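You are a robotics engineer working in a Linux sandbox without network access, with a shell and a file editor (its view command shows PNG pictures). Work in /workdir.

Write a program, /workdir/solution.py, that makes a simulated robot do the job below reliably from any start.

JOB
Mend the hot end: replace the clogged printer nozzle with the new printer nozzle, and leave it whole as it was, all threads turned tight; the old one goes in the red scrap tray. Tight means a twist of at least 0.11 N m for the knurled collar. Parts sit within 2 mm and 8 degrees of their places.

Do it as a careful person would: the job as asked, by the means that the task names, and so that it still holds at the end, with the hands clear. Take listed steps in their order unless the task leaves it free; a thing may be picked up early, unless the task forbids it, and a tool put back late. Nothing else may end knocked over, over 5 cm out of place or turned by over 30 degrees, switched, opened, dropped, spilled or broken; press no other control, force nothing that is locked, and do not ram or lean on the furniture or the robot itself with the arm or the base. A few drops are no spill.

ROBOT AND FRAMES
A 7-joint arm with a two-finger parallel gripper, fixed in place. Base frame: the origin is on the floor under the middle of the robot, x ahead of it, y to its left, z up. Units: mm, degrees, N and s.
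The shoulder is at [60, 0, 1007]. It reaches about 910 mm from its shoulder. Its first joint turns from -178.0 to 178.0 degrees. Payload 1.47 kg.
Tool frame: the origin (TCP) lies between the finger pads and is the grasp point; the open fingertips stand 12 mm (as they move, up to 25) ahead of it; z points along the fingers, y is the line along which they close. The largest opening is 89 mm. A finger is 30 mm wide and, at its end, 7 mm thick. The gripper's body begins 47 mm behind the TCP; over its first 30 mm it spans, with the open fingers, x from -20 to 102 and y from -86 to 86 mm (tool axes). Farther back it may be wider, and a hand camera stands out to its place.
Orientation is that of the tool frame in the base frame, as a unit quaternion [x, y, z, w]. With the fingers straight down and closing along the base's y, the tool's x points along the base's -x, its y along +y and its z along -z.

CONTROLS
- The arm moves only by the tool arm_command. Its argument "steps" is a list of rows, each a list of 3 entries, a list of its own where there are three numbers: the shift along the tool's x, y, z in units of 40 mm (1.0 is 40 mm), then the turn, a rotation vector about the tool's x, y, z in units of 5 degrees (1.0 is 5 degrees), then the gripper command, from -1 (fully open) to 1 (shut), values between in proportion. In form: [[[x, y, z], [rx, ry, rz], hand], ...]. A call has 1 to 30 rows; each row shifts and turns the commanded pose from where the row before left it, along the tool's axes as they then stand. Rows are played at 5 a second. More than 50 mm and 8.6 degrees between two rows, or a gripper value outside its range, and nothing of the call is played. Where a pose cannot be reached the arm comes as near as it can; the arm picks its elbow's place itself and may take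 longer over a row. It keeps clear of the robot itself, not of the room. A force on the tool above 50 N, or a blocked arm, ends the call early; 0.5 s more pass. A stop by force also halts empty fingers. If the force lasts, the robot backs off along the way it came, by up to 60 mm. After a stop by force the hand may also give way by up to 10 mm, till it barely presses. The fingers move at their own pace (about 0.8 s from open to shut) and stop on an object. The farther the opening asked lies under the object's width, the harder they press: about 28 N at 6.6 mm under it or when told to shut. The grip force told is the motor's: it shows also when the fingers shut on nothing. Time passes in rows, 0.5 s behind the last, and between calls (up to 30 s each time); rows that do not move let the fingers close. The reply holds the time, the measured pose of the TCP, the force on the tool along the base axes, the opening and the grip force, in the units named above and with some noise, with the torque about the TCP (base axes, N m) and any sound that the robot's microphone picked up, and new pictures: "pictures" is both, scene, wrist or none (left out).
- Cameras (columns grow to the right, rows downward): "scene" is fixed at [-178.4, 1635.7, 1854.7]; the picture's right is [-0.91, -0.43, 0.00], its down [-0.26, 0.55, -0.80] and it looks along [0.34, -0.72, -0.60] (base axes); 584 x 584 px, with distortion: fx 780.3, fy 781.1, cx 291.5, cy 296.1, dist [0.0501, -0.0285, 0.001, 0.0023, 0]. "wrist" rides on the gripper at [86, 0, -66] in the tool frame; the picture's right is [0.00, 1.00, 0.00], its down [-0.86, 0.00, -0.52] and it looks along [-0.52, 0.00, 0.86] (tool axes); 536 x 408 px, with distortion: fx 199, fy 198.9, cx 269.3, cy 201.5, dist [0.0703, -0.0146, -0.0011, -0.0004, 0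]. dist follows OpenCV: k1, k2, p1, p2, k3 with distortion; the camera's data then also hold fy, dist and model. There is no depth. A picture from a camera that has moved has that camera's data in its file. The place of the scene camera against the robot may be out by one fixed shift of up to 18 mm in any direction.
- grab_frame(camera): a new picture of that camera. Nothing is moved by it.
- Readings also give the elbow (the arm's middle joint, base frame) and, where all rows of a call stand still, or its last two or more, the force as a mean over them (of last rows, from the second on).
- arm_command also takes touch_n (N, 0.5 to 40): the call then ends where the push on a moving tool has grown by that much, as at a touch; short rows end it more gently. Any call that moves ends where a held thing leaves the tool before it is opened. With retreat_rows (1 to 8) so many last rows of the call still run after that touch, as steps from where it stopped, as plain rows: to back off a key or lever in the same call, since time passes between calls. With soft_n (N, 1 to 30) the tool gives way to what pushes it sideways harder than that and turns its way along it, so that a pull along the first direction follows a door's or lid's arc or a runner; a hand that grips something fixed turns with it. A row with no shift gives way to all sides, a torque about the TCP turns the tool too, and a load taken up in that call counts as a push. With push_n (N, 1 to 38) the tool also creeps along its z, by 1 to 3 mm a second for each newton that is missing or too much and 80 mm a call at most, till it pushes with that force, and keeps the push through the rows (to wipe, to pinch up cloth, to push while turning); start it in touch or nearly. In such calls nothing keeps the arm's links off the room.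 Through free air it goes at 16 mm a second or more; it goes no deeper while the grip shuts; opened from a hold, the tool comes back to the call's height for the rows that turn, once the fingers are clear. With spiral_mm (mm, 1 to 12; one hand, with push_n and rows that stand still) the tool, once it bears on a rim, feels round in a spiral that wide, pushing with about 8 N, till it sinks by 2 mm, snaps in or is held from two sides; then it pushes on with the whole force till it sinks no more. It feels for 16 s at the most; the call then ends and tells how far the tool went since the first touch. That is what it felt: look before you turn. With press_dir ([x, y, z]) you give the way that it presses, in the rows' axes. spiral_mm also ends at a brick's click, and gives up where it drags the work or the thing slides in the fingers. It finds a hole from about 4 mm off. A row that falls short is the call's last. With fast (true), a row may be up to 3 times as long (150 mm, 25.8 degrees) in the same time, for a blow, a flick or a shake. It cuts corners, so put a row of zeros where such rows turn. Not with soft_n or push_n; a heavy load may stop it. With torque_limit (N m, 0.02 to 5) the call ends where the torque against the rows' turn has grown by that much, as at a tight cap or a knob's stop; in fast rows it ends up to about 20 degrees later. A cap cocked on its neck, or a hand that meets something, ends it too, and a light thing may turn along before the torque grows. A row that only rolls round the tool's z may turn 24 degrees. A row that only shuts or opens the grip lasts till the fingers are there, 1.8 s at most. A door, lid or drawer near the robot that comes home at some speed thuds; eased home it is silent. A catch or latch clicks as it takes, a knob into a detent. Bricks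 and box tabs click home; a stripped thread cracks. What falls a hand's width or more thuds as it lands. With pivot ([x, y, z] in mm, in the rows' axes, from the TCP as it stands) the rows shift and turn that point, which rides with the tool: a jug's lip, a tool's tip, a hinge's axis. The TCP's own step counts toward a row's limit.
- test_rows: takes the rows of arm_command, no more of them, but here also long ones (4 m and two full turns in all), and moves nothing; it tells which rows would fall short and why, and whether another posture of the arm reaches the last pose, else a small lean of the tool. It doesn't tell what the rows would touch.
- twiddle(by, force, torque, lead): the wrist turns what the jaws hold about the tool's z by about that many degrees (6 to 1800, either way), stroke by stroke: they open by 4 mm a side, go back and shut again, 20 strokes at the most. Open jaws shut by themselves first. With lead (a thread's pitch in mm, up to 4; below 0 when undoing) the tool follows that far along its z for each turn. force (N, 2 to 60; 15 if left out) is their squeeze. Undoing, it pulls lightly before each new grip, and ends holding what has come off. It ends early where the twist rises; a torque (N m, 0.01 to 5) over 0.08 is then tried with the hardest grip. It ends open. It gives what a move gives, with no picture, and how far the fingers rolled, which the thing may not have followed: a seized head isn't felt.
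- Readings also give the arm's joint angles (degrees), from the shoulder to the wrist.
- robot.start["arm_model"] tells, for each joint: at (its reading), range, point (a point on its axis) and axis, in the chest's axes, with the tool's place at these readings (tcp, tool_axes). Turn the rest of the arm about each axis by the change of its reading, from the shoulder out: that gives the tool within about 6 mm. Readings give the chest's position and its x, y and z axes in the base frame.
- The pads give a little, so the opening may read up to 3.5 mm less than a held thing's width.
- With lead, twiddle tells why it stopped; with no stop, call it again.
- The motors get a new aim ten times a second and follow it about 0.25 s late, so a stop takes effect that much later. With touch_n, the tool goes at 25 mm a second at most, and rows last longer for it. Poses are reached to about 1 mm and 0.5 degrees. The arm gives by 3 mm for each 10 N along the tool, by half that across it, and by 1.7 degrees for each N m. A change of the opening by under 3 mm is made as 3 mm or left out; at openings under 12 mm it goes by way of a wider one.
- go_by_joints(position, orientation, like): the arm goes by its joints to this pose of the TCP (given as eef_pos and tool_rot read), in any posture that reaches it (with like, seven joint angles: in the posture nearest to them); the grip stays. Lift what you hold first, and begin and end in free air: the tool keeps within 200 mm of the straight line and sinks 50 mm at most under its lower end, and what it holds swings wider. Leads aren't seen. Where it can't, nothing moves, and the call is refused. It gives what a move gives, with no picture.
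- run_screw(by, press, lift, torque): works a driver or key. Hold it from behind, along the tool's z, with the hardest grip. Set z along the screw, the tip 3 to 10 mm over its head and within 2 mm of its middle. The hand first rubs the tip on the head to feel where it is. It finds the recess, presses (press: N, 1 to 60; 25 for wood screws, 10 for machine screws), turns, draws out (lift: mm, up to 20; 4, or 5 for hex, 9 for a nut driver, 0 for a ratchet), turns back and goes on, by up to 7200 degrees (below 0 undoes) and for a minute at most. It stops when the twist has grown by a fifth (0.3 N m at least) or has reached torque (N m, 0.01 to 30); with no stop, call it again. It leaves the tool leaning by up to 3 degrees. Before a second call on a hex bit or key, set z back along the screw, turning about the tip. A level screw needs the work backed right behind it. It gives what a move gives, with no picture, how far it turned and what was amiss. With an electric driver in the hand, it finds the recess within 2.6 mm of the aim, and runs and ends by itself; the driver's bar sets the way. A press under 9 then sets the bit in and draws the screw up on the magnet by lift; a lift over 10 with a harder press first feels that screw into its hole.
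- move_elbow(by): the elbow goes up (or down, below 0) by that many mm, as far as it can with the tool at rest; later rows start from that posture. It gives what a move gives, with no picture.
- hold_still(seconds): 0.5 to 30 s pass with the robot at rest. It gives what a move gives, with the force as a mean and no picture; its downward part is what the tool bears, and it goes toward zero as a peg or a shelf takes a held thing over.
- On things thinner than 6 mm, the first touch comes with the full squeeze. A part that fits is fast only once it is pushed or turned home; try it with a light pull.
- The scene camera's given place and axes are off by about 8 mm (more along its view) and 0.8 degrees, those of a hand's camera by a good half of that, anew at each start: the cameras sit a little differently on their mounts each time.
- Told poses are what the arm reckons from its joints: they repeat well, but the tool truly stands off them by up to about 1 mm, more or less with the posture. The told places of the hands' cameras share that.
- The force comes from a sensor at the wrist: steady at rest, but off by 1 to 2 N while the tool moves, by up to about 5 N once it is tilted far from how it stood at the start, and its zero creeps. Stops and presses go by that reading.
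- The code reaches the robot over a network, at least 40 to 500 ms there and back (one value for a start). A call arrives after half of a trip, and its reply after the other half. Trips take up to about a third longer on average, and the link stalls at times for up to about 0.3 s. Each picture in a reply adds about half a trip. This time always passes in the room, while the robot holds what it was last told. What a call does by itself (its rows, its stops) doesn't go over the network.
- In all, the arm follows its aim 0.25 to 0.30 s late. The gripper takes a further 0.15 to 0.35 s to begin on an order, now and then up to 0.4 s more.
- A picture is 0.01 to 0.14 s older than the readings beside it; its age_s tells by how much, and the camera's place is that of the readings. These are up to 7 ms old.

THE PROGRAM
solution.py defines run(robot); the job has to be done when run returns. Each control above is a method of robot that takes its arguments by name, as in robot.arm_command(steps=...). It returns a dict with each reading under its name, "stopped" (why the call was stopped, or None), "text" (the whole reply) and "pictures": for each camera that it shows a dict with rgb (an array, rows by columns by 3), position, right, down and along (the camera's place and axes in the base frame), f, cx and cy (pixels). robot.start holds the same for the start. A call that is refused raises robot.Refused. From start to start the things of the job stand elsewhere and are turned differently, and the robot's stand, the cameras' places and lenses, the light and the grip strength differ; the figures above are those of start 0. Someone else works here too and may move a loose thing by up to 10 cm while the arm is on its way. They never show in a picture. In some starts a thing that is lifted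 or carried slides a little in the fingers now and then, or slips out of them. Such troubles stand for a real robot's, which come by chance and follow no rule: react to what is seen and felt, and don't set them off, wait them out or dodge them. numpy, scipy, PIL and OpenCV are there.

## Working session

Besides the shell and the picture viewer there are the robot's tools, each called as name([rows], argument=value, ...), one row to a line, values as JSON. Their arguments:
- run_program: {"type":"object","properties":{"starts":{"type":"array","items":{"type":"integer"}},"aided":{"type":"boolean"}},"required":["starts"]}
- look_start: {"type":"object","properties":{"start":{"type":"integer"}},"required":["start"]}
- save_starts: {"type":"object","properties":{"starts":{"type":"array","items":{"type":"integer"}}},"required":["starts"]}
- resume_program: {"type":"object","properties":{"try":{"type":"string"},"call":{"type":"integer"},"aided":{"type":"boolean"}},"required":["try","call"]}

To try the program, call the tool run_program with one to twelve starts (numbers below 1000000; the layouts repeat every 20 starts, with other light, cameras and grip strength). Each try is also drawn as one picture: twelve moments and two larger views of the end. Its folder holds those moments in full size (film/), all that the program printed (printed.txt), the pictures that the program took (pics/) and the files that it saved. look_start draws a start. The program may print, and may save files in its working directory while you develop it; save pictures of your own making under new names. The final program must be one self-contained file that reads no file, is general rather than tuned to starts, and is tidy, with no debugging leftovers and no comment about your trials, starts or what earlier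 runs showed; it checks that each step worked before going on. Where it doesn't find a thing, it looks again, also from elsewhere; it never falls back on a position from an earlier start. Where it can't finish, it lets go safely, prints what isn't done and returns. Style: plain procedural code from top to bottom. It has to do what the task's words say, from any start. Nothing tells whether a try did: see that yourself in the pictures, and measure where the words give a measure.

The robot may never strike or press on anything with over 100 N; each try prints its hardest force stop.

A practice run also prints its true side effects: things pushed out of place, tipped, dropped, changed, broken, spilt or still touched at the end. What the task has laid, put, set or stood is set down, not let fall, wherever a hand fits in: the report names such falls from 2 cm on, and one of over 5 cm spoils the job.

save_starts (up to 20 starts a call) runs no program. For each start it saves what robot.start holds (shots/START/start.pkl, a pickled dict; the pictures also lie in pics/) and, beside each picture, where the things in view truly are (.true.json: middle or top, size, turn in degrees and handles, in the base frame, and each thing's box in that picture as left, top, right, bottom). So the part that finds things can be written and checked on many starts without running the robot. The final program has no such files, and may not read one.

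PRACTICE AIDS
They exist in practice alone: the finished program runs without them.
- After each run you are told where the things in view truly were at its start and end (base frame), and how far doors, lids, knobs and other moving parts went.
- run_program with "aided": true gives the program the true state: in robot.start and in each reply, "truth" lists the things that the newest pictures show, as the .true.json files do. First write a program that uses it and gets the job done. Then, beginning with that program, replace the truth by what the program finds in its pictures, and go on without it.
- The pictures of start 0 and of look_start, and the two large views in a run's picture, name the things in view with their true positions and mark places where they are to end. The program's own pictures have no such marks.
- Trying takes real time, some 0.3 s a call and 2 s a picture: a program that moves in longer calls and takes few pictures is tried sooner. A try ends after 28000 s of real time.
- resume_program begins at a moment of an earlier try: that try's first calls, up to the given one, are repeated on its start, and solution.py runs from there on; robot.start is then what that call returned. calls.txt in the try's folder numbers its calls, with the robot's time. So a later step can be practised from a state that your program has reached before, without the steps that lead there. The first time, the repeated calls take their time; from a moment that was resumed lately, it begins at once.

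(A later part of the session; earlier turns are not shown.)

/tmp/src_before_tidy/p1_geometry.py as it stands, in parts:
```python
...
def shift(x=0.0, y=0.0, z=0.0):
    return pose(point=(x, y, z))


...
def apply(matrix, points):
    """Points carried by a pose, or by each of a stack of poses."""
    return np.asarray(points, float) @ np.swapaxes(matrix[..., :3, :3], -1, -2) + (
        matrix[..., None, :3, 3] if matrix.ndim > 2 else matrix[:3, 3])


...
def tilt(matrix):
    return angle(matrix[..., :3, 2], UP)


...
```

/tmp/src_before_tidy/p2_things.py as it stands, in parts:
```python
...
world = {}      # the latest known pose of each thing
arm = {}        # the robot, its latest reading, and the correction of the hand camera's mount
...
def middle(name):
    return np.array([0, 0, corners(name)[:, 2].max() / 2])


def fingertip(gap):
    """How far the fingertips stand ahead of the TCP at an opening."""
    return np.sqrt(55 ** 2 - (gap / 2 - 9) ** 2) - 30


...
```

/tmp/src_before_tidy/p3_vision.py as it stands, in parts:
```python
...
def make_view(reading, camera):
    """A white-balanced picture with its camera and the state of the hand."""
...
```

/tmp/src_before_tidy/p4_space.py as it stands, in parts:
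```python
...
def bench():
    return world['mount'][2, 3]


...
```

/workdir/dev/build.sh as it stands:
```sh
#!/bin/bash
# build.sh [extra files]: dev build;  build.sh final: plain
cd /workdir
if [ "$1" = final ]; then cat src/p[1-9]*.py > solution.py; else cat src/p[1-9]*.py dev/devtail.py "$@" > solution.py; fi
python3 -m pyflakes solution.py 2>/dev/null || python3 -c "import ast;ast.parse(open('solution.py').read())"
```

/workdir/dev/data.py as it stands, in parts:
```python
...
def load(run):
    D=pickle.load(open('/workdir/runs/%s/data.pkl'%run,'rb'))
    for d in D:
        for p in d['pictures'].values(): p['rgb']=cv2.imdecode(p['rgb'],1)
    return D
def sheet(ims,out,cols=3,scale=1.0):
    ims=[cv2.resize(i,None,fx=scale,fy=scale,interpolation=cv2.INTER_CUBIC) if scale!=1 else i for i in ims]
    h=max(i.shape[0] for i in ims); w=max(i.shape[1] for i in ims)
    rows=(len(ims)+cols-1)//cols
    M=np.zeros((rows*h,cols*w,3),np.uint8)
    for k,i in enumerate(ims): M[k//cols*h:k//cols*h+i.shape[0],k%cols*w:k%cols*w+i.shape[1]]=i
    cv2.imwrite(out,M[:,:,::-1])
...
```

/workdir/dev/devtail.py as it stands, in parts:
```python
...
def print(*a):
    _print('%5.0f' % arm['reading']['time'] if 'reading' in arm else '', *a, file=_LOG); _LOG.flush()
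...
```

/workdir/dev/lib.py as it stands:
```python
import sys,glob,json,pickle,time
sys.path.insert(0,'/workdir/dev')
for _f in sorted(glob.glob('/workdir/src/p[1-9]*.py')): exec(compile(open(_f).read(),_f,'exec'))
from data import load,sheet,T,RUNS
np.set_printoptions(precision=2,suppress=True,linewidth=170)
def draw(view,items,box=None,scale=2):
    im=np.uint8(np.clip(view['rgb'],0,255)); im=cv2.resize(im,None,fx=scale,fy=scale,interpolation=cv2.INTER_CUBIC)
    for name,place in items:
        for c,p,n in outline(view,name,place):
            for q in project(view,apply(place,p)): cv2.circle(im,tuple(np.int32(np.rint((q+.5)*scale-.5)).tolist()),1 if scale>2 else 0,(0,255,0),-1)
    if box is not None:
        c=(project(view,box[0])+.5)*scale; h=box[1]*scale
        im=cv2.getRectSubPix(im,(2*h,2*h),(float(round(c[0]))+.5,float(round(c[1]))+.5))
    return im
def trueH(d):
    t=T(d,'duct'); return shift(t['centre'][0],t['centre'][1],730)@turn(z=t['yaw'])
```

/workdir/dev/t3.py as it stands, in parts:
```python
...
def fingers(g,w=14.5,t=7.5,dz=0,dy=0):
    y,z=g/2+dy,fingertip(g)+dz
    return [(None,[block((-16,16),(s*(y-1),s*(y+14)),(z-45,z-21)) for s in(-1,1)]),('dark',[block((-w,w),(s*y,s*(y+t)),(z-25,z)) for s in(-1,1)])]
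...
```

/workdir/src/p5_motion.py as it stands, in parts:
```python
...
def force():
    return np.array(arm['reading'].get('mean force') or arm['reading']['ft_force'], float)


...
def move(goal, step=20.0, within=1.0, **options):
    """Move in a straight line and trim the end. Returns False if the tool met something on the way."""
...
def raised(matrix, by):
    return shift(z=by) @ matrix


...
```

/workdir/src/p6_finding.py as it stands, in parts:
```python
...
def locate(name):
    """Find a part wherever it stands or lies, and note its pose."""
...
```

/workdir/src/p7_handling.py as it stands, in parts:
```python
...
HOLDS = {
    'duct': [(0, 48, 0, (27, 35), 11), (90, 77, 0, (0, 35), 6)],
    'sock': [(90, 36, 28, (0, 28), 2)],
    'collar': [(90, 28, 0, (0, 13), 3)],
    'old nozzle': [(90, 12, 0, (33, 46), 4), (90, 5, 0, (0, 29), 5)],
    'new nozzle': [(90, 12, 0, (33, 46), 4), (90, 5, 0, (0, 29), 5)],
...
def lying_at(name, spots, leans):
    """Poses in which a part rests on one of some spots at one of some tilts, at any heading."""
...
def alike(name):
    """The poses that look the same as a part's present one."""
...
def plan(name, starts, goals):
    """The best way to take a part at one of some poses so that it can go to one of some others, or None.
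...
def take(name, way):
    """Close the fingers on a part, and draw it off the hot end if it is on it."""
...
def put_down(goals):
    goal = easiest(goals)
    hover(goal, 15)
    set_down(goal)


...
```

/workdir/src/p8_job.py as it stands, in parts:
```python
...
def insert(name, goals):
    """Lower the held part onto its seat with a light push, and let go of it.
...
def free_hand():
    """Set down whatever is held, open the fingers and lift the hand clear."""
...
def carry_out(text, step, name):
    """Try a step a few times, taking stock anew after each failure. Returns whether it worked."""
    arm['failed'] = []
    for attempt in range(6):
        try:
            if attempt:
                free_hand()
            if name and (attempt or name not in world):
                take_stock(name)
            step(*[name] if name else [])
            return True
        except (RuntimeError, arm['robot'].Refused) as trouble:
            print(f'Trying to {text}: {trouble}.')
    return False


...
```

View /workdir/runs/039_start57/film.png

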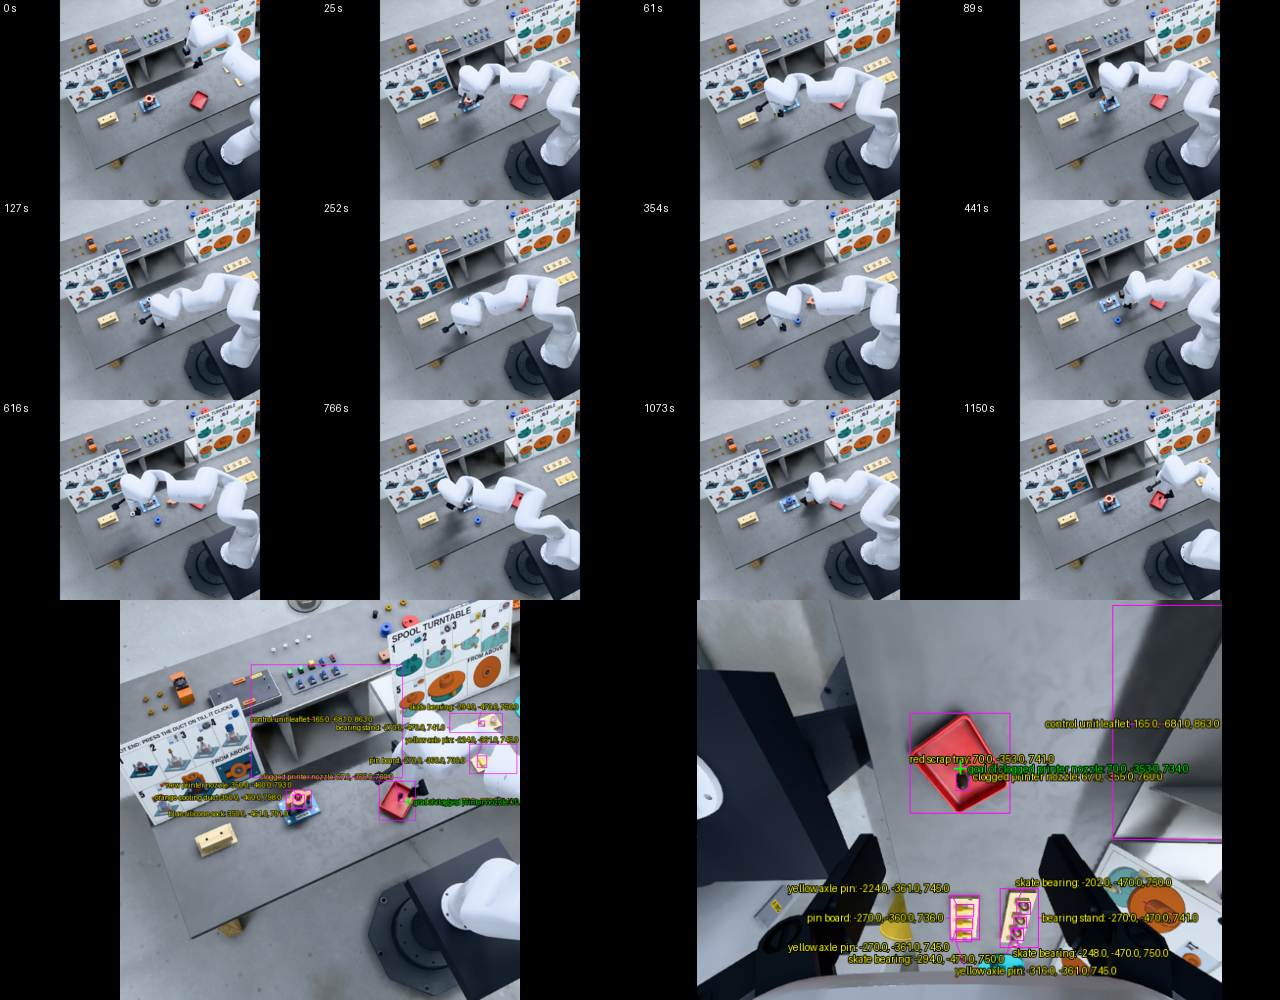

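```bash
cd /workdir; for s in 57 59 61 62; do echo "== $s"; grep -B3 "slipped out" runs/039_start$s/log.txt | grep -v -e refit -e " pic " | sed 's/drive<drive</drive</' | cut -c1-260; done
```

```text
== 57
  336   call 121 set_gap<take<take<fetch 1  [-100.1 -121.    28.5] F [0.39, -0.13, 0.16] gap 28.1 28.0 
  338   call 123 drive<travel<hover<insert 18  [ -99.6 -121.3   92.9] F [-0.1, -0.1, -0.7] gap 0.0 19.9 stopped in row 4: the held thing left the tool; the commanded pose is now the measured one
  340 Trying to screw the collar tight: the collar slipped out of the fingers.
--
  384   call 148 set_gap<take<take<fetch 1  [-102.2 -121.5   28.3] F [0.41, -0.23, 0.23] gap 27.6 27.5 
  387   call 150 drive<travel<hover<insert 18  [-35.1 -41.2 127.9] F [0.6, -0.2, 0.1] gap 0.0 21.1 heard: thud stopped in row 12: the held thing left the tool; the commanded pose is now the measured one
  390 Trying to screw the collar tight: the collar slipped out of the fingers.
--
  598   call 247 set_gap<take<take<fetch 1  [-118.2  -47.5   27.4] F [0.35, -0.2, -0.27] gap 28.1 27.8 
  600   call 249 drive<travel<hover<insert 17  [-90.9 -37.5 127.8] F [0.5, -0.1, -0.6] gap 0.0 22.2 heard: thud stopped in row 9: the held thing left the tool; the commanded pose is now the measured one
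  603 Trying to screw the collar tight: the collar slipped out of the fingers.
--
  651   call 274 set_gap<take<take<fetch 1  [-120.7  -31.4   26.5] F [-0.11, 0.17, 1.17] gap 27.6 27.3 
  653   call 276 drive<travel<hover<put_down 30  [-119.6  -31.    93.3] F [-0.2, -0.1, -0.8] gap 0.0 21.1 stopped in row 4: the held thing left the tool; the commanded pose is now the measured one
  655 Trying to screw the collar tight: the collar slipped out of the fingers.
--
  710   call 302 set_gap<take<take<fetch 1  [-120.8  -33.4   25.8] F [-0.35, 0.06, -0.33] gap 27.6 28.0 
  712   call 304 drive<travel<hover<put_down 30  [-134.4  -42.5   95.4] F [0.4, 0.1, -0.7] gap 0.0 22.9 stopped in row 17: the held thing left the tool; the commanded pose is now the measured one
  716 Trying to screw the collar tight: the collar slipped out of the fingers.
== 59
  223 twist_collar it has come off its thread and is still held
  223   call 73 drive<move<lift_off<take_off 7  [ -0.4  -0.3 124.7] F [-0.05, -0.31, 0.04] gap 28.1 28.0 
  225   call 75 drive<travel<hover<put_down 29  [   0.3 -120.    43.1] F [-0.1, -0.4, 0.6] gap 0.0 22.5 stopped in row 28: the held thing left the tool; the commanded pose is now the measured one
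  231 Trying to unscrew the collar: the collar slipped out of the fingers.
== 61
  222 twist_collar it has come off its thread and is still held
  222   call 73 drive<move<lift_off<take_off 7  [ -0.   -0.  123.9] F [0.33, 0.35, -0.52] gap 28.1 27.5 
  224   call 75 drive<travel<hover<put_down 25  [ 100.7 -149.9   45.7] F [0.2, 0.4, 0.2] gap 0.0 22.6 stopped in row 23: the held thing left the tool; the commanded pose is now the measured one
  230 Trying to unscrew the collar: the collar slipped out of the fingers.
== 62
  319   call 121 set_gap<take<take<fetch 1  [  99.8 -149.4   28.5] F [-0.62, -0.13, -0.32] gap 28.2 27.7 
  320   call 123 drive<travel<hover<insert 19  [  80.6 -118.9  128.8] F [-0.5, -0.4, -0.2] gap 0.0 22.1 heard: thud stopped in row 9: the held thing left the tool; the commanded pose is now the measured one
  323 Trying to screw the collar tight: the collar slipped out of the fingers.
```

```bash
cd /workdir; for r in runs/0{09,10,15,16,17,18,19,35,36,39}_*; do f=$r/log.txt; [ -f $f ] || f=$r/printed.txt; awk -v r=$r '/DROP/{d=NR} /slipped out/{ if (NR-d>2) {sub(/.*: the/,""); printf "%s:%s\n", r, $0} }' $f; done | sort | uniq -c; grep -h "see_in_hand" runs/039_*/log.txt | grep -v -e call -e pic | grep -v "\[0. 0. 0.\]"; grep -h "in hand" runs/01[78]*/log.txt runs/03[56]*/log.txt | awk '{for(i=1;i<=NF;i++) if ($i ~ /^\[/) {s=$(i-1); break}; if (s>3) print}' | cut -c1-100 | head -40
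```

```text
      1 runs/015_start6: collar slipped out of the fingers.
      1 runs/017_start4: collar slipped out of the fingers.
      1 runs/017_start4: new nozzle slipped out of the fingers.
      2 runs/019_start36: collar slipped out of the fingers.
      1 runs/035_start40: collar slipped out of the fingers.
      1 runs/036_start48: collar slipped out of the fingers.
      5 runs/039_start57: collar slipped out of the fingers.
      1 runs/039_start59: collar slipped out of the fingers.
      1 runs/039_start61: collar slipped out of the fingers.
      1 runs/039_start62: collar slipped out of the fingers.
   86 see_in_hand duct 0.97 [-2.1 -0.3  0.3] 4
  248 see_in_hand collar 0.93 [ 0.8 -0.1  1.4] 0
   88 see_in_hand duct 0.99 [-1.7 -0.2 -0.3] 3
  532 see_in_hand duct 0.95 [-0.  -0.  -0.1] 0
  297 in hand collar 0.53 5.5 [-1.2 -0.1  3.1] [-0.   8.2  0.5]
  531 in hand sock 0.6 4.3 [-1.7 -0.   1.1] [ 0.  -5.5 -1.7]
  716 in hand new nozzle 0.73 3.7 [1.1 0.  0.7] [ 0.1  5.6 -0.5]
  342 in hand new nozzle 0.89 5.8 [3.3 0.1 3.8] [-0.1 -2.2  0. ]
```

```bash
cd /workdir; cat dev/exp.sh; grep -n "call 11[0-9] " runs/039_start57/log.txt | cut -c1-120; sed -n 1,3p runs/039_start57/calls.txt | cut -c1-200; python3 - <<'E'
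import sys; sys.path.insert(0,'dev')
from lib import *
D=load('039_start57'); ims=[]
for i,d in enumerate(D):
    if d['held'] and d['held'][0]=='collar':
        arm['mount']=d['mount']; v=make_view(d,'wrist'); p=v['tool']@d['held'][1]
        ims.append(draw(v,[],box=(apply(p,middle('collar')),70),scale=3))
sheet(ims[:4],'dev/m.png',4)
E
```

```text
#!/bin/bash
# exp.sh run call file : dev build that resumes with the state after that call and runs file's experiment()
cd /workdir
python3 - "$@" > /tmp/exp_tail.py <<'P'
import sys,pickle,base64
s=pickle.load(open('/workdir/runs/%s/states.pkl'%sys.argv[1],'rb'))[int(sys.argv[2])]
print(open(sys.argv[3]).read())
print('def _run(robot):\n    _restore(robot, %r)\n    _N[0] = %s\n    experiment()'%(base64.b64encode(s),sys.argv[2]))
P
dev/build.sh /tmp/exp_tail.py
133:  318   call 110 set_gap<let_go<insert<put_on 1  [-0.3 -0.  96.4] F [0.18, -0.29, 0.05] gap 33.6 0.1 
134:  319   call 111 drive<move<let_go<insert 6  [ -0.4   0.1 128.6] F [0.36, -0.2, -0.16] gap 33.6 0.1 
135:  321   call 113 drive<travel<seen_on_axis<g 7  [ -0.4  -0.  134.6] F [0.37, -0.15, 0.07] gap 33.6 0.0 
136:  324   call 114 snap<snap<seen_on_axis<g 1  [ -0.4  -0.  134.7] F [0.42, -0.18, -0.02] gap 33.6 0.2 
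140:  325   call 116 drive<travel<reach_round<take 14  [ -99.5 -119.8   50. ] F [0.46, -0.09, -0.17] gap 33.6 0.1 
141:  329   call 117 set_gap<reach_round<take<take 1  [ -99.5 -120.    50.1] F [0.34, -0.12, -0.11] gap 49.6 0.1 
142:  331   call 118 snap<snap<reach_round<take 1  [ -99.5 -120.    50. ] F [0.41, -0.13, -0.07] gap 49.6 0.1 
145:  332   call 119 drive<move<reach_round<take 8 {'touch_n': 4} [-100.  -121.    28.3] F [0.46, -0.24, 0.08] gap 49.6 
1 0.9 s arm_command
2 2.0 s arm_command
3 3.2 s arm_command
```

View /workdir/dev/m.png

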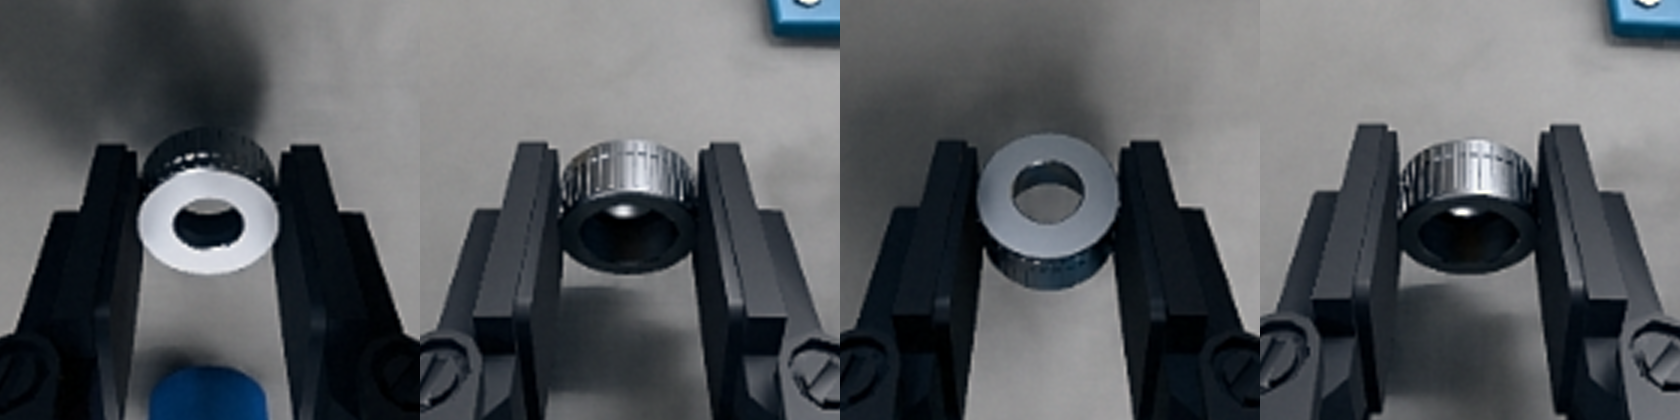

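```bash
cd /workdir; cat > /tmp/x.py <<'E'


def experiment():
    arm['failed'] = []
    spots = [world['mount'] @ shift(-110, -120), world['mount'] @ shift(-130, -30)]
    for k in range(24):
        depth = (3, 5.4)[k % 2]
        HOLDS['collar'] = [(90, 28, 0, (0, 13), depth)]
        goals = lying_at('collar', [spots[k % 2]], (0,))
        try:
            if tilt(world['collar']) > 10:
                carry_out('right', take_off, 'collar')
            way = plan('collar', alike('collar'), goals)
            take('collar', way)
            tips = apply(arm['tool'], (0, 0, fingertip(28)))[2] - bench()
            print('GRIP', depth, round(tips, 1), np.round(force(), 1))
            move(raised(arm['tool'], 70), within=3)
            put_down(goals)
            print('RESULT', depth, 'ok')
        except RuntimeError as e:
            print('RESULT', depth, e)
            free_hand(); arm['failed'] = []; locate('collar')
E
dev/exp.sh 039_start57 114 /tmp/x.py
```

```text
(no output)
```

resume_program(try="039_start57", call=114)

```text
start 57: the program ran to its end; ended at 1119 s after 452 calls; force stops 0; side effects: none; picture: runs/040_start57/film.png
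truly, at the start (base frame, mm): new printer nozzle middle [458.0, -423.0, 756.0], turned -32.0 degrees; blue silicone sock middle [350.0, -460.0, 791.0], turned -180.0 degrees; orange cooling duct middle [350.0, -460.0, 798.0], turned -180.0 degrees; clogged printer nozzle middle [350.0, -460.0, 793.0], turned -180.0 degrees; red scrap tray top [70.0, -353.0, 734.0], turned -146.0 degrees; control unit leaflet middle [165.0, -681.0, 863.0], turned 0.0 degrees; red scrap tray middle [70.0, -353.0, 741.0], turned -146.0 degrees; yellow axle pin middle [-224.0, -361.0, 745.0], turned -180.0 degrees; turntable leaflet middle [-265.0, -679.0, 863.0], turned -180.0 degrees
truly, at the end (base frame, mm): blue silicone sock middle [350.0, -340.0, 744.0], turned 180.0 degrees; knurled collar middle [480.0, -430.0, 736.0], turned -106.0 degrees; orange cooling duct middle [219.0, -411.0, 748.0], turned 180.0 degrees; clogged printer nozzle middle [67.0, -355.0, 760.0], turned 125.0 degrees; red scrap tray top [70.0, -353.0, 734.0], turned -146.0 degrees; nozzle stand middle [610.0, -470.0, 748.0], turned -180.0 degrees; hot end leaflet middle [581.0, -682.0, 850.0], turned -178.0 degrees; control unit leaflet middle [165.0, -681.0, 863.0], turned 0.0 degrees; red scrap tray middle [70.0, -353.0, 741.0], turned -146.0 degrees; printer mainboard middle [600.0, -860.0, 747.0], turned 0.0 degrees
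```

```bash
cd /workdir; grep -h -e GRIP -e RESULT -e Trying -e "see_in_hand collar" -e "locate collar" -e Error runs/040_*/log.txt | grep -v call | cut -c1-110
```

```text
  340 GRIP 3 3.3 [ 0.5 -0.3  0.1]
  344 RESULT 3 the collar slipped out of the fingers
  372 locate collar [-112.5 -120.1    6.3] 0
  387 GRIP 5.4 3.3 [ 0.4 -0.4  0.1]
  394 see_in_hand collar 0.91 [0. 0. 0.] 0
  402 RESULT 5.4 ok
  412 GRIP 3 3.0 [ 0.5 -0.4  0.2]
  419 see_in_hand collar 0.92 [0. 0. 0.] 0
  426 RESULT 3 ok
  437 GRIP 5.4 2.6 [ 0.4 -0.4  0.1]
  444 see_in_hand collar 0.93 [0. 0. 0.] 0
  451 RESULT 5.4 ok
  462 GRIP 3 3.3 [ 0.5 -0.2  0.1]
  468 see_in_hand collar 0.95 [0. 0. 0.] 0
  476 RESULT 3 ok
  487 GRIP 5.4 3.6 [ 0.5 -0.5 -0. ]
  491 RESULT 5.4 the collar slipped out of the fingers
  519 locate collar [-111.5  -77.5    6. ] 0
  534 GRIP 3 2.4 [ 0.4 -0.5 -0.2]
  540 see_in_hand collar 0.93 [0. 0. 0.] 0
  547 RESULT 3 ok
  559 GRIP 5.4 2.9 [ 0.4 -0.3 -0.4]
  564 RESULT 5.4 the collar slipped out of the fingers
  593 locate collar [-133.1  -29.6    5.8] 0
  608 GRIP 3 2.3 [ 0.4 -0.2 -0.3]
  615 see_in_hand collar 0.96 [0. 0. 0.] 0
  622 RESULT 3 ok
  633 GRIP 5.4 3.0 [ 0.4 -0.2 -0.4]
  639 see_in_hand collar 0.94 [0. 0. 0.] 0
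  647 RESULT 5.4 ok
  657 GRIP 3 4.3 [ 0.3 -0.2 -0.4]
  664 see_in_hand collar 0.94 [0. 0. 0.] 0
  671 RESULT 3 ok
  682 GRIP 5.4 4.0 [ 0.4 -0.1 -0.2]
  689 see_in_hand collar 0.96 [0. 0. 0.] 0
  697 RESULT 5.4 ok
  708 GRIP 3 3.8 [ 0.5 -0.3 -0.3]
  714 see_in_hand collar 0.94 [0. 0. 0.] 0
  722 RESULT 3 ok
  733 GRIP 5.4 2.6 [ 0.4 -0.2 -0.5]
  740 see_in_hand collar 0.94 [0. 0. 0.] 0
  747 RESULT 5.4 ok
  758 GRIP 3 3.1 [ 0.4 -0.3 -0.3]
  760 RESULT 3 the collar slipped out of the fingers
  787 locate collar [-146.   -82.3    6.1] 0
  802 GRIP 5.4 3.0 [ 0.4 -0.2 -0.3]
  809 see_in_hand collar 0.94 [0. 0. 0.] 0
  816 RESULT 5.4 ok
  827 GRIP 3 3.7 [ 0.4 -0.4 -0.4]
  834 see_in_hand collar 0.93 [0. 0. 0.] 0
  842 RESULT 3 ok
  852 GRIP 5.4 3.1 [ 0.5 -0.4 -0.3]
  859 see_in_hand collar 0.93 [0. 0. 0.] 0
  866 RESULT 5.4 ok
  876 GRIP 3 3.7 [ 0.5 -0.5 -0.3]
  883 see_in_hand collar 0.93 [0. 0. 0.] 0
  890 RESULT 3 ok
  903 GRIP 5.4 3.8 [ 0.6 -0.4 -0.4]
  905 RESULT 5.4 the collar slipped out of the fingers
  932 locate collar [-110.2 -131.    13.4] 90
  961 see_in_hand collar 0.86 [0. 0. 0.] 0
  992 locate collar [-117.7  -48.9    5.8] 0
 1011 see_in_hand collar 0.92 [0. 0. 0.] 0
 1030 GRIP 3 2.8 [ 0.4 -0.3 -0.3]
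 1037 see_in_hand collar 0.91 [ 0.4 -0.1  2.8] 1
 1044 RESULT 3 ok
 1055 GRIP 5.4 3.2 [ 0.4 -0.5 -0.4]
 1062 see_in_hand collar 0.92 [0. 0. 0.] 0
 1069 RESULT 5.4 ok
 1080 GRIP 3 3.0 [ 0.2 -0.5 -0.3]
 1087 see_in_hand collar 0.92 [0. 0. 0.] 0
 1094 RESULT 3 ok
 1105 GRIP 5.4 2.7 [ 0.2 -0.3 -0.5]
 1112 see_in_hand collar 0.93 [0. 0. 0.] 0
 1119 RESULT 5.4 ok
```

```bash
cd /workdir; sed -i "s/        depth = (3, 5.4)\[k % 2\]/        depth = 3/; s/            take('collar', way)/            way['grasp'] = way['grasp'] @ shift(z=2.4); take('collar', way)/" /tmp/x.py; dev/exp.sh 039_start57 114 /tmp/x.py
```

```text
(no output)
```

resume_program(try="039_start57", call=114)

```text
start 57: the program ran to its end; ended at 1065 s after 426 calls; force stops 0; side effects: none; picture: runs/041_start57/film.png
truly, at the start (base frame, mm): new printer nozzle middle [458.0, -423.0, 756.0], turned -32.0 degrees; blue silicone sock middle [350.0, -460.0, 791.0], turned -180.0 degrees; orange cooling duct middle [350.0, -460.0, 798.0], turned -180.0 degrees; clogged printer nozzle middle [350.0, -460.0, 793.0], turned -180.0 degrees; red scrap tray top [70.0, -353.0, 734.0], turned -146.0 degrees; control unit leaflet middle [165.0, -681.0, 863.0], turned 0.0 degrees; red scrap tray middle [70.0, -353.0, 741.0], turned -146.0 degrees; yellow axle pin middle [-224.0, -361.0, 745.0], turned -180.0 degrees; turntable leaflet middle [-265.0, -679.0, 863.0], turned -180.0 degrees
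truly, at the end (base frame, mm): blue silicone sock middle [350.0, -340.0, 744.0], turned 180.0 degrees; knurled collar middle [480.0, -429.0, 736.0], turned -134.0 degrees; orange cooling duct middle [219.0, -411.0, 748.0], turned 180.0 degrees; clogged printer nozzle middle [67.0, -355.0, 760.0], turned 125.0 degrees; red scrap tray top [70.0, -353.0, 734.0], turned -146.0 degrees; nozzle stand middle [610.0, -470.0, 748.0], turned -180.0 degrees; hot end leaflet middle [581.0, -682.0, 850.0], turned -178.0 degrees; control unit leaflet middle [165.0, -681.0, 863.0], turned 0.0 degrees; red scrap tray middle [70.0, -353.0, 741.0], turned -146.0 degrees; printer mainboard middle [600.0, -860.0, 747.0], turned 0.0 degrees
```

```bash
cd /workdir; grep -h -e GRIP -e RESULT -e Trying -e "see_in_hand collar" -e Error runs/041_*/log.txt | grep -v -e call -e "\[0. 0. 0.\]" | cut -c1-70 | paste - - | cut -c1-130
```

```text
  338 GRIP 3 1.7 [ 0.4 -0.3  0.2]	  351 RESULT 3 ok
  362 GRIP 3 1.5 [ 0.6 -0.3  0.2]	  376 RESULT 3 ok
  387 GRIP 3 1.2 [ 0.3 -0.2  0. ]	  401 RESULT 3 ok
  413 GRIP 3 0.8 [ 0.6 -0.3  0.3]	  427 RESULT 3 ok
  439 GRIP 3 1.6 [ 0.3 -0.3  0.2]	  452 RESULT 3 ok
  463 GRIP 3 1.5 [ 0.4 -0.3  0.1]	  478 RESULT 3 ok
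  489 GRIP 3 1.5 [ 0.4 -0.7  0. ]	  503 RESULT 3 ok
  514 GRIP 3 1.3 [ 0.6 -0.5 -0.2]	  528 RESULT 3 ok
  539 GRIP 3 1.7 [ 0.4 -0.4 -0.3]	  552 RESULT 3 ok
  565 GRIP 3 0.9 [ 0.5 -0.3 -0.4]	  570 RESULT 3 the collar slipped out of the fingers
  697 GRIP 3 1.0 [ 0.3 -0.2 -0.3]	  710 RESULT 3 ok
  721 GRIP 3 1.5 [ 0.4 -0.3 -0.3]	  735 RESULT 3 ok
  746 GRIP 3 1.2 [ 0.4 -0.2 -0.6]	  760 RESULT 3 ok
  771 GRIP 3 1.1 [ 0.3 -0.2 -0.2]	  786 RESULT 3 ok
  797 GRIP 3 1.8 [ 0.4 -0.2 -0.2]	  811 RESULT 3 ok
  822 GRIP 3 1.2 [ 0.2 -0.3 -0.4]	  827 RESULT 3 the collar slipped out of the fingers
  870 GRIP 3 1.1 [ 0.4 -0.4 -0.2]	  885 RESULT 3 ok
  896 GRIP 3 0.9 [ 0.4 -0.7 -0.3]	  910 RESULT 3 ok
  921 GRIP 3 0.7 [ 0.5 -0.5 -0.2]	  936 RESULT 3 ok
  946 GRIP 3 1.0 [ 0.6 -0.4 -0.2]	  960 RESULT 3 ok
  972 GRIP 3 1.0 [ 0.6 -0.6 -0.3]	  986 RESULT 3 ok
  999 GRIP 3 1.4 [ 0.5 -0.5 -0.3]	 1013 RESULT 3 ok
 1024 GRIP 3 1.3 [ 0.3 -0.4 -0.2]	 1038 RESULT 3 ok
 1051 GRIP 3 0.8 [ 0.4 -0.6 -0.5]	 1065 RESULT 3 ok
```

```bash
cd /workdir; sed -i 's/    for attempt in range(6):/    for attempt in range(12):/' src/p8_job.py; dev/build.sh; cat > dev/sum.sh <<'E'
#!/bin/bash
for r in /workdir/runs/$1_*; do echo "$(basename $r): $(grep -h -e Trying -e 'Not done' -e mended -e Error -e 'may not' $r/log.txt | grep -v ' call ' | sed 's/Trying to [^:]*: the//; s/The hot end is mended./OK/; s/ out of the fingers.//; s/  */ /g' | tr '\n' ';' | cut -c1-400)"; done
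E
chmod +x dev/sum.sh
```

```text
(no output)
```

run_program(starts=[63,64,65,66,67,68,69,70,71,72])

```text
start 63: the program ran to its end; ended at 538 s after 199 calls; force stops 0; side effects: none; picture: runs/042_start63/film.png
truly, at the start (base frame, mm): new printer nozzle middle [506.0, 177.0, 756.0], turned 8.0 degrees; blue silicone sock middle [460.0, 300.0, 791.0], turned -90.0 degrees; orange cooling duct middle [460.0, 300.0, 798.0], turned -90.0 degrees; clogged printer nozzle middle [460.0, 300.0, 793.0], turned -90.0 degrees; red scrap tray top [351.0, 134.0, 734.0], turned -126.0 degrees; nozzle stand middle [470.0, 560.0, 748.0], turned -90.0 degrees; red scrap tray middle [351.0, 134.0, 741.0], turned -126.0 degrees; hot end leaflet middle [700.0, 528.0, 850.0], turned -92.0 degrees
truly, at the end (base frame, mm): new printer nozzle middle [460.0, 300.0, 793.0], turned 11.0 degrees; blue silicone sock middle [461.0, 300.0, 791.0], turned -88.0 degrees; orange cooling duct middle [460.0, 300.0, 798.0], turned -90.0 degrees; clogged printer nozzle middle [349.0, 133.0, 760.0], turned -110.0 degrees; red scrap tray top [351.0, 134.0, 734.0], turned -126.0 degrees; red scrap tray middle [351.0, 134.0, 741.0], turned -126.0 degrees; control unit leaflet middle [681.0, 115.0, 863.0], turned 90.0 degrees; skate bearing middle [470.0, -252.0, 750.0], turned -146.0 degrees; yellow axle pin middle [361.0, -274.0, 745.0], turned -90.0 degrees

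start 64: the program ran to its end; ended at 564 s after 220 calls; force stops 0; side effects: none; picture: runs/042_start64/film.png
truly, at the start (base frame, mm): new printer nozzle middle [488.0, 504.0, 756.0], turned 48.0 degrees; blue silicone sock middle [560.0, 350.0, 791.0], turned -90.0 degrees; orange cooling duct middle [560.0, 350.0, 798.0], turned -90.0 degrees; clogged printer nozzle middle [560.0, 350.0, 793.0], turned -90.0 degrees; red scrap tray top [571.0, 141.0, 734.0], turned -112.0 degrees; red scrap tray middle [571.0, 141.0, 741.0], turned -112.0 degrees; yellow axle pin middle [461.0, -224.0, 745.0], turned -90.0 degrees; skate bearing middle [570.0, -202.0, 750.0], turned -146.0 degrees
truly, at the end (base frame, mm): new printer nozzle middle [560.0, 350.0, 793.0], turned 47.0 degrees; blue silicone sock middle [560.0, 350.0, 791.0], turned -89.0 degrees; orange cooling duct middle [560.0, 350.0, 798.0], turned -90.0 degrees; clogged printer nozzle middle [571.0, 140.0, 760.0], turned -114.0 degrees; red scrap tray top [571.0, 141.0, 734.0], turned -112.0 degrees; red scrap tray middle [571.0, 141.0, 741.0], turned -112.0 degrees; control unit leaflet middle [781.0, 165.0, 863.0], turned 90.0 degrees; skate bearing middle [570.0, -202.0, 750.0], turned -146.0 degrees; stepper driver middle [959.0, 166.0, 749.0], turned 90.0 degrees; stepper driver middle [959.0, 122.0, 749.0], turned 90.0 degrees; yellow axle pin middle [461.0, -224.0, 745.0], turned -90.0 degrees; stepper driver middle [959.0, 78.0, 749.0], turned 90.0 degrees; skate bearing middle [570.0, -248.0, 750.0], turned -146.0 degrees; stepper driver middle [959.0, 34.0, 749.0], turned 90.0 degrees; grey parts caddy middle [985.0, 100.0, 737.0], turned 90.0 degrees

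start 65: the program ran to its end; ended at 527 s after 205 calls; force stops 0; side effects: none; picture: runs/042_start65/film.png
truly, at the start (base frame, mm): new printer nozzle middle [576.0, 496.0, 756.0], turned 75.0 degrees; blue silicone sock middle [573.0, 361.0, 791.0], turned -45.0 degrees; orange cooling duct middle [573.0, 361.0, 798.0], turned -45.0 degrees; clogged printer nozzle middle [573.0, 361.0, 793.0], turned -45.0 degrees; red scrap tray top [689.0, 210.0, 734.0], turned -76.0 degrees; red scrap tray middle [689.0, 210.0, 741.0], turned -76.0 degrees
truly, at the end (base frame, mm): new printer nozzle middle [573.0, 361.0, 793.0], turned 131.0 degrees; blue silicone sock middle [573.0, 360.0, 791.0], turned -42.0 degrees; orange cooling duct middle [573.0, 361.0, 798.0], turned -45.0 degrees; clogged printer nozzle middle [690.0, 211.0, 760.0], turned -46.0 degrees; red scrap tray top [690.0, 210.0, 734.0], turned -76.0 degrees; red scrap tray middle [690.0, 210.0, 741.0], turned -76.0 degrees; control unit leaflet middle [860.0, 386.0, 863.0], turned 135.0 degrees; skate bearing middle [970.0, -23.0, 750.0], turned -101.0 degrees; yellow axle pin middle [908.0, -116.0, 745.0], turned -45.0 degrees; skate bearing middle [1003.0, -55.0, 750.0], turned -101.0 degrees

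start 66: the program ran to its end; ended at 528 s after 209 calls; force stops 0; side effects: none; picture: runs/042_start66/film.png
truly, at the start (base frame, mm): new printer nozzle middle [286.0, 481.0, 756.0], turned -85.0 degrees; blue silicone sock middle [410.0, 350.0, 791.0], turned -90.0 degrees; orange cooling duct middle [410.0, 350.0, 798.0], turned -90.0 degrees; clogged printer nozzle middle [410.0, 350.0, 793.0], turned -90.0 degrees; red scrap tray top [280.0, 103.0, 734.0], turned -101.0 degrees; nozzle stand middle [420.0, 610.0, 748.0], turned -90.0 degrees; red scrap tray middle [280.0, 103.0, 741.0], turned -101.0 degrees
truly, at the end (base frame, mm): new printer nozzle middle [410.0, 350.0, 793.0], turned -84.0 degrees; blue silicone sock middle [410.0, 350.0, 791.0], turned -89.0 degrees; orange cooling duct middle [410.0, 350.0, 798.0], turned -90.0 degrees; clogged printer nozzle middle [280.0, 100.0, 760.0], turned -145.0 degrees; red scrap tray top [280.0, 103.0, 734.0], turned -101.0 degrees; red scrap tray middle [280.0, 103.0, 741.0], turned -101.0 degrees; skate bearing middle [420.0, -202.0, 750.0], turned -146.0 degrees; yellow axle pin middle [311.0, -224.0, 745.0], turned -90.0 degrees; skate bearing middle [420.0, -248.0, 750.0], turned -146.0 degrees; yellow axle pin middle [311.0, -270.0, 745.0], turned -90.0 degrees; pin board middle [310.0, -270.0, 736.0], turned -90.0 degrees; bearing stand middle [420.0, -270.0, 741.0], turned -90.0 degrees; control unit leaflet middle [631.0, 165.0, 863.0], turned 90.0 degrees; yellow axle pin middle [311.0, -316.0, 745.0], turned -90.0 degrees; turntable leaflet middle [629.0, -265.0, 863.0], turned -90.0 degrees

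start 67: the program ran to its end; ended at 559 s after 202 calls; force stops 0; side effects: none; picture: runs/042_start67/film.png
truly, at the start (base frame, mm): new printer nozzle middle [423.0, 384.0, 756.0], turned -67.0 degrees; blue silicone sock middle [460.0, 300.0, 791.0], turned -90.0 degrees; orange cooling duct middle [460.0, 300.0, 798.0], turned -90.0 degrees; clogged printer nozzle middle [460.0, 300.0, 793.0], turned -90.0 degrees; red scrap tray top [455.0, 119.0, 734.0], turned -65.0 degrees; red scrap tray middle [455.0, 119.0, 741.0], turned -65.0 degrees; nozzle stand middle [470.0, 560.0, 748.0], turned -90.0 degrees; hot end leaflet middle [659.0, 535.0, 850.0], turned -94.0 degrees; control unit leaflet middle [681.0, 115.0, 863.0], turned 90.0 degrees
truly, at the end (base frame, mm): new printer nozzle middle [460.0, 300.0, 793.0], turned -66.0 degrees; blue silicone sock middle [460.0, 300.0, 791.0], turned -88.0 degrees; orange cooling duct middle [460.0, 300.0, 798.0], turned -90.0 degrees; clogged printer nozzle middle [456.0, 118.0, 760.0], turned -95.0 degrees; red scrap tray top [455.0, 119.0, 734.0], turned -65.0 degrees; red scrap tray middle [455.0, 119.0, 741.0], turned -65.0 degrees; control unit leaflet middle [681.0, 115.0, 863.0], turned 90.0 degrees; skate bearing middle [470.0, -252.0, 750.0], turned -146.0 degrees; stepper driver middle [859.0, 116.0, 749.0], turned 90.0 degrees; stepper driver middle [859.0, 72.0, 749.0], turned 90.0 degrees; stepper driver middle [859.0, 28.0, 749.0], turned 90.0 degrees; yellow axle pin middle [361.0, -274.0, 745.0], turned -90.0 degrees

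start 68: the program ran to its end; ended at 573 s after 202 calls; force stops 0; side effects: none; picture: runs/042_start68/film.png
truly, at the start (base frame, mm): new printer nozzle middle [530.0, 652.0, 756.0], turned 96.0 degrees; blue silicone sock middle [460.0, 400.0, 791.0], turned -90.0 degrees; orange cooling duct middle [460.0, 400.0, 798.0], turned -90.0 degrees; clogged printer nozzle middle [460.0, 400.0, 793.0], turned -90.0 degrees; red scrap tray top [502.0, 152.0, 734.0], turned -70.0 degrees; red scrap tray middle [502.0, 152.0, 741.0], turned -70.0 degrees; control unit leaflet middle [681.0, 215.0, 863.0], turned 90.0 degrees
truly, at the end (base frame, mm): new printer nozzle middle [460.0, 400.0, 793.0], turned 157.0 degrees; blue silicone sock middle [460.0, 400.0, 791.0], turned -89.0 degrees; orange cooling duct middle [460.0, 400.0, 798.0], turned -90.0 degrees; clogged printer nozzle middle [501.0, 150.0, 760.0], turned -100.0 degrees; red scrap tray top [502.0, 152.0, 734.0], turned -70.0 degrees; red scrap tray middle [502.0, 152.0, 741.0], turned -70.0 degrees; control unit leaflet middle [681.0, 215.0, 863.0], turned 90.0 degrees; skate bearing middle [470.0, -152.0, 750.0], turned -146.0 degrees; skate bearing middle [470.0, -198.0, 750.0], turned -146.0 degrees; yellow axle pin middle [361.0, -174.0, 745.0], turned -90.0 degrees; stepper driver middle [859.0, 172.0, 749.0], turned 90.0 degrees; stepper driver middle [859.0, 128.0, 749.0], turned 90.0 degrees; stepper driver middle [859.0, 216.0, 749.0], turned 90.0 degrees; stepper driver middle [859.0, 84.0, 749.0], turned 90.0 degrees; bearing stand middle [470.0, -220.0, 741.0], turned -90.0 degrees; turntable leaflet middle [679.0, -215.0, 863.0], turned -90.0 degrees

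start 69: the program ran to its end; ended at 563 s after 225 calls; force stops 0; side effects: none; picture: runs/042_start69/film.png
truly, at the start (base frame, mm): new printer nozzle middle [78.0, 427.0, 756.0], turned -32.0 degrees; blue silicone sock middle [149.0, 573.0, 791.0], turned -45.0 degrees; orange cooling duct middle [149.0, 573.0, 798.0], turned -45.0 degrees; clogged printer nozzle middle [149.0, 573.0, 793.0], turned -45.0 degrees; red scrap tray top [254.0, 327.0, 734.0], turned -17.0 degrees; red scrap tray middle [254.0, 327.0, 741.0], turned -17.0 degrees
truly, at the end (base frame, mm): new printer nozzle middle [149.0, 573.0, 793.0], turned -33.0 degrees; blue silicone sock middle [149.0, 573.0, 791.0], turned -46.0 degrees; orange cooling duct middle [149.0, 573.0, 798.0], turned -45.0 degrees; clogged printer nozzle middle [251.0, 325.0, 760.0], turned -48.0 degrees; red scrap tray top [254.0, 327.0, 734.0], turned -17.0 degrees; red scrap tray middle [254.0, 327.0, 741.0], turned -17.0 degrees; control unit leaflet middle [436.0, 598.0, 863.0], turned 135.0 degrees; skate bearing middle [546.0, 189.0, 750.0], turned -101.0 degrees; yellow axle pin middle [484.0, 96.0, 745.0], turned -45.0 degrees; skate bearing middle [578.0, 157.0, 750.0], turned -101.0 degrees; yellow axle pin middle [517.0, 64.0, 745.0], turned -45.0 degrees; pin board middle [516.0, 64.0, 736.0], turned -45.0 degrees; bearing stand middle [594.0, 141.0, 741.0], turned -45.0 degrees; skate bearing middle [611.0, 124.0, 750.0], turned -102.0 degrees

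start 70: the program ran to its end; ended at 560 s after 213 calls; force stops 0; side effects: none; picture: runs/042_start70/film.png
truly, at the start (base frame, mm): new printer nozzle middle [200.0, 512.0, 756.0], turned -167.0 degrees; blue silicone sock middle [290.0, 431.0, 791.0], turned -45.0 degrees; orange cooling duct middle [290.0, 431.0, 798.0], turned -45.0 degrees; clogged printer nozzle middle [290.0, 431.0, 793.0], turned -45.0 degrees; red scrap tray top [449.0, 215.0, 734.0], turned -36.0 degrees; nozzle stand middle [113.0, 622.0, 748.0], turned -45.0 degrees; hot end leaflet middle [256.0, 734.0, 850.0], turned -44.0 degrees; red scrap tray middle [449.0, 215.0, 741.0], turned -36.0 degrees; control unit leaflet middle [577.0, 457.0, 863.0], turned 135.0 degrees
truly, at the end (base frame, mm): new printer nozzle middle [290.0, 431.0, 793.0], turned -167.0 degrees; blue silicone sock middle [290.0, 432.0, 791.0], turned -34.0 degrees; orange cooling duct middle [290.0, 431.0, 798.0], turned -45.0 degrees; clogged printer nozzle middle [450.0, 212.0, 760.0], turned -50.0 degrees; red scrap tray top [449.0, 215.0, 734.0], turned -36.0 degrees; red scrap tray middle [449.0, 215.0, 741.0], turned -36.0 degrees; control unit leaflet middle [577.0, 457.0, 863.0], turned 135.0 degrees; skate bearing middle [687.0, 48.0, 750.0], turned -101.0 degrees; yellow axle pin middle [625.0, -45.0, 745.0], turned -45.0 degrees; skate bearing middle [720.0, 15.0, 750.0], turned -101.0 degrees; yellow axle pin middle [658.0, -78.0, 745.0], turned -45.0 degrees; bearing stand middle [735.0, 0.0, 741.0], turned -45.0 degrees; pin board middle [658.0, -78.0, 736.0], turned -45.0 degrees; skate bearing middle [752.0, -17.0, 750.0], turned -102.0 degrees; yellow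 axle pin middle [690.0, -110.0, 745.0], turned -45.0 degrees; turntable leaflet middle [879.0, 151.0, 863.0], turned -45.0 degrees

start 71: the program ran to its end; ended at 535 s after 202 calls; force stops 0; side effects: none; picture: runs/042_start71/film.png
truly, at the start (base frame, mm): new printer nozzle middle [499.0, 439.0, 756.0], turned 0.0 degrees; blue silicone sock middle [460.0, 350.0, 791.0], turned -90.0 degrees; orange cooling duct middle [460.0, 350.0, 798.0], turned -90.0 degrees; clogged printer nozzle middle [460.0, 350.0, 793.0], turned -90.0 degrees; red scrap tray top [343.0, 160.0, 734.0], turned -59.0 degrees; red scrap tray middle [343.0, 160.0, 741.0], turned -59.0 degrees
truly, at the end (base frame, mm): new printer nozzle middle [460.0, 350.0, 793.0], turned 1.0 degrees; blue silicone sock middle [460.0, 350.0, 791.0], turned -88.0 degrees; orange cooling duct middle [460.0, 350.0, 798.0], turned -90.0 degrees; clogged printer nozzle middle [341.0, 159.0, 760.0], turned -150.0 degrees; red scrap tray top [343.0, 160.0, 734.0], turned -59.0 degrees; red scrap tray middle [343.0, 160.0, 741.0], turned -59.0 degrees; control unit leaflet middle [681.0, 165.0, 863.0], turned 90.0 degrees; yellow axle pin middle [361.0, -224.0, 745.0], turned -90.0 degrees

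start 72: the program ran to its end; ended at 547 s after 214 calls; force stops 0; side effects: none; picture: runs/042_start72/film.png
truly, at the start (base frame, mm): new printer nozzle middle [10.0, 548.0, 756.0], turned -146.0 degrees; blue silicone sock middle [150.0, 560.0, 791.0], turned 0.0 degrees; orange cooling duct middle [150.0, 560.0, 798.0], turned 0.0 degrees; clogged printer nozzle middle [150.0, 560.0, 793.0], turned 0.0 degrees; red scrap tray top [431.0, 482.0, 734.0], turned 17.0 degrees; red scrap tray middle [431.0, 482.0, 741.0], turned 17.0 degrees
truly, at the end (base frame, mm): new printer nozzle middle [150.0, 560.0, 793.0], turned -146.0 degrees; blue silicone sock middle [150.0, 560.0, 791.0], turned -1.0 degrees; orange cooling duct middle [150.0, 560.0, 798.0], turned 0.0 degrees; clogged printer nozzle middle [431.0, 481.0, 760.0], turned 2.0 degrees; red scrap tray top [431.0, 482.0, 734.0], turned 17.0 degrees; red scrap tray middle [431.0, 482.0, 741.0], turned 17.0 degrees; skate bearing middle [702.0, 570.0, 750.0], turned -56.0 degrees; yellow axle pin middle [724.0, 461.0, 745.0], turned 0.0 degrees; control unit leaflet middle [335.0, 781.0, 863.0], turned -180.0 degrees; skate bearing middle [748.0, 570.0, 750.0], turned -56.0 degrees; pin board middle [770.0, 460.0, 736.0], turned 0.0 degrees; bearing stand middle [770.0, 570.0, 741.0], turned 0.0 degrees; turntable leaflet middle [765.0, 779.0, 863.0], turned 0.0 degrees
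```

```bash
cd /workdir; dev/sum.sh 042
```

```text
042_start63:  536 OK;
042_start64:  239 collar slipped; 562 OK;
042_start65:  525 OK;
042_start66:  526 OK;
042_start67:  556 OK;
042_start68:  571 OK;
042_start69:  456 duct is not where it was.; 561 OK;
042_start70:  106 sock slipped; 558 OK;
042_start71:  533 OK;
042_start72:  545 OK;
```

```bash
cd /workdir; python3 - <<'E'
import json
d=json.load(open('shots/0/pics/000_scene.true.json'))
print(d.keys())
for t in d['things']:
    if 'nozzle' in t['name'] or 'tray' in t['name']: print(t)
for k in d:
    if k!='things': print(k,d[k])
E
for r in runs/039_* runs/042_*; do echo -n "$(grep -c 'press_on.*snap' $r/log.txt | tr '\n' ' ')/$(grep -c 'heard:.*snap' $r/log.txt) "; done; echo; grep -h -o "heard: [a-z ,]*" runs/039_*/log.txt runs/042_*/log.txt | sed 's/ stopped.*//' | sort | uniq -c; grep -h "heard:.*snap" runs/039_*/log.txt runs/042_*/log.txt | grep -o "F \[[^]]*\]" | tr '\n' ' '
```

```text
dict_keys(['time_s', 'things'])
{'name': 'new printer nozzle', 'centre': [347.0, 767.0, 756.0], 'size': [16.0, 16.0, 53.0], 'yaw': -55.0, 'tilt': 0, 'foot_top_z': [730.0, 783.0], 'box': [235, 441, 244, 462]}
{'name': 'clogged printer nozzle', 'centre': [460.0, 400.0, 793.0], 'size': [16.0, 16.0, 53.0], 'yaw': -90.0, 'tilt': 0, 'foot_top_z': [766.0, 819.0], 'box': [270, 303, 276, 307]}
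{'name': 'red scrap tray', 'top': [407.0, 117.0, 734.0], 'size': [94.0, 74.0], 'yaw': -99.0}
{'name': 'red scrap tray', 'centre': [407.0, 117.0, 741.0], 'size': [100.0, 80.0, 22.0], 'yaw': -99.0, 'tilt': 0, 'foot_top_z': [730.0, 752.0], 'box': [321, 255, 367, 290]}
time_s 0.0
1 /1 1 /1 1 /1 1 /1 1 /1 1 /1 1 /1 1 /1 1 /1 1 /1 1 /1 1 /1 1 /2 1 /1 1 /1 1 /1 1 /1 1 /1 1 /1 1 /1 
     21 heard: pop
     21 heard: snap
      4 heard: thud
F [-2.02, -5.31, 28.64] F [-0.81, 1.92, 21.9] F [-1.15, 2.01, 22.99] F [-0.23, 0.26, 16.41] F [-0.76, 3.7, 27.96] F [-1.67, 0.06, 20.79] F [-1.92, -2.1, 29.64] F [-1.44, -0.71, 21.85] F [-0.61, -2.25, 25.85] F [-1.91, -1.32, 22.3] F [-1.91, -1.87, 18.43] F [-0.88, -1.31, 20.89] F [5.16, 2.8, -2.68] F [-1.18, -0.1, 15.1] F [-1.77, -1.2, 25.23] F [-2.46, -1.7, 18.89] F [-1.75, -1.04, 21.65] F [-0.79, -2.05, 18.21] F [-1.45, -1.28, 20.53] F [-2.6, -1.28, 26.36] F [-0.21, -2.93, 23.72] 
```

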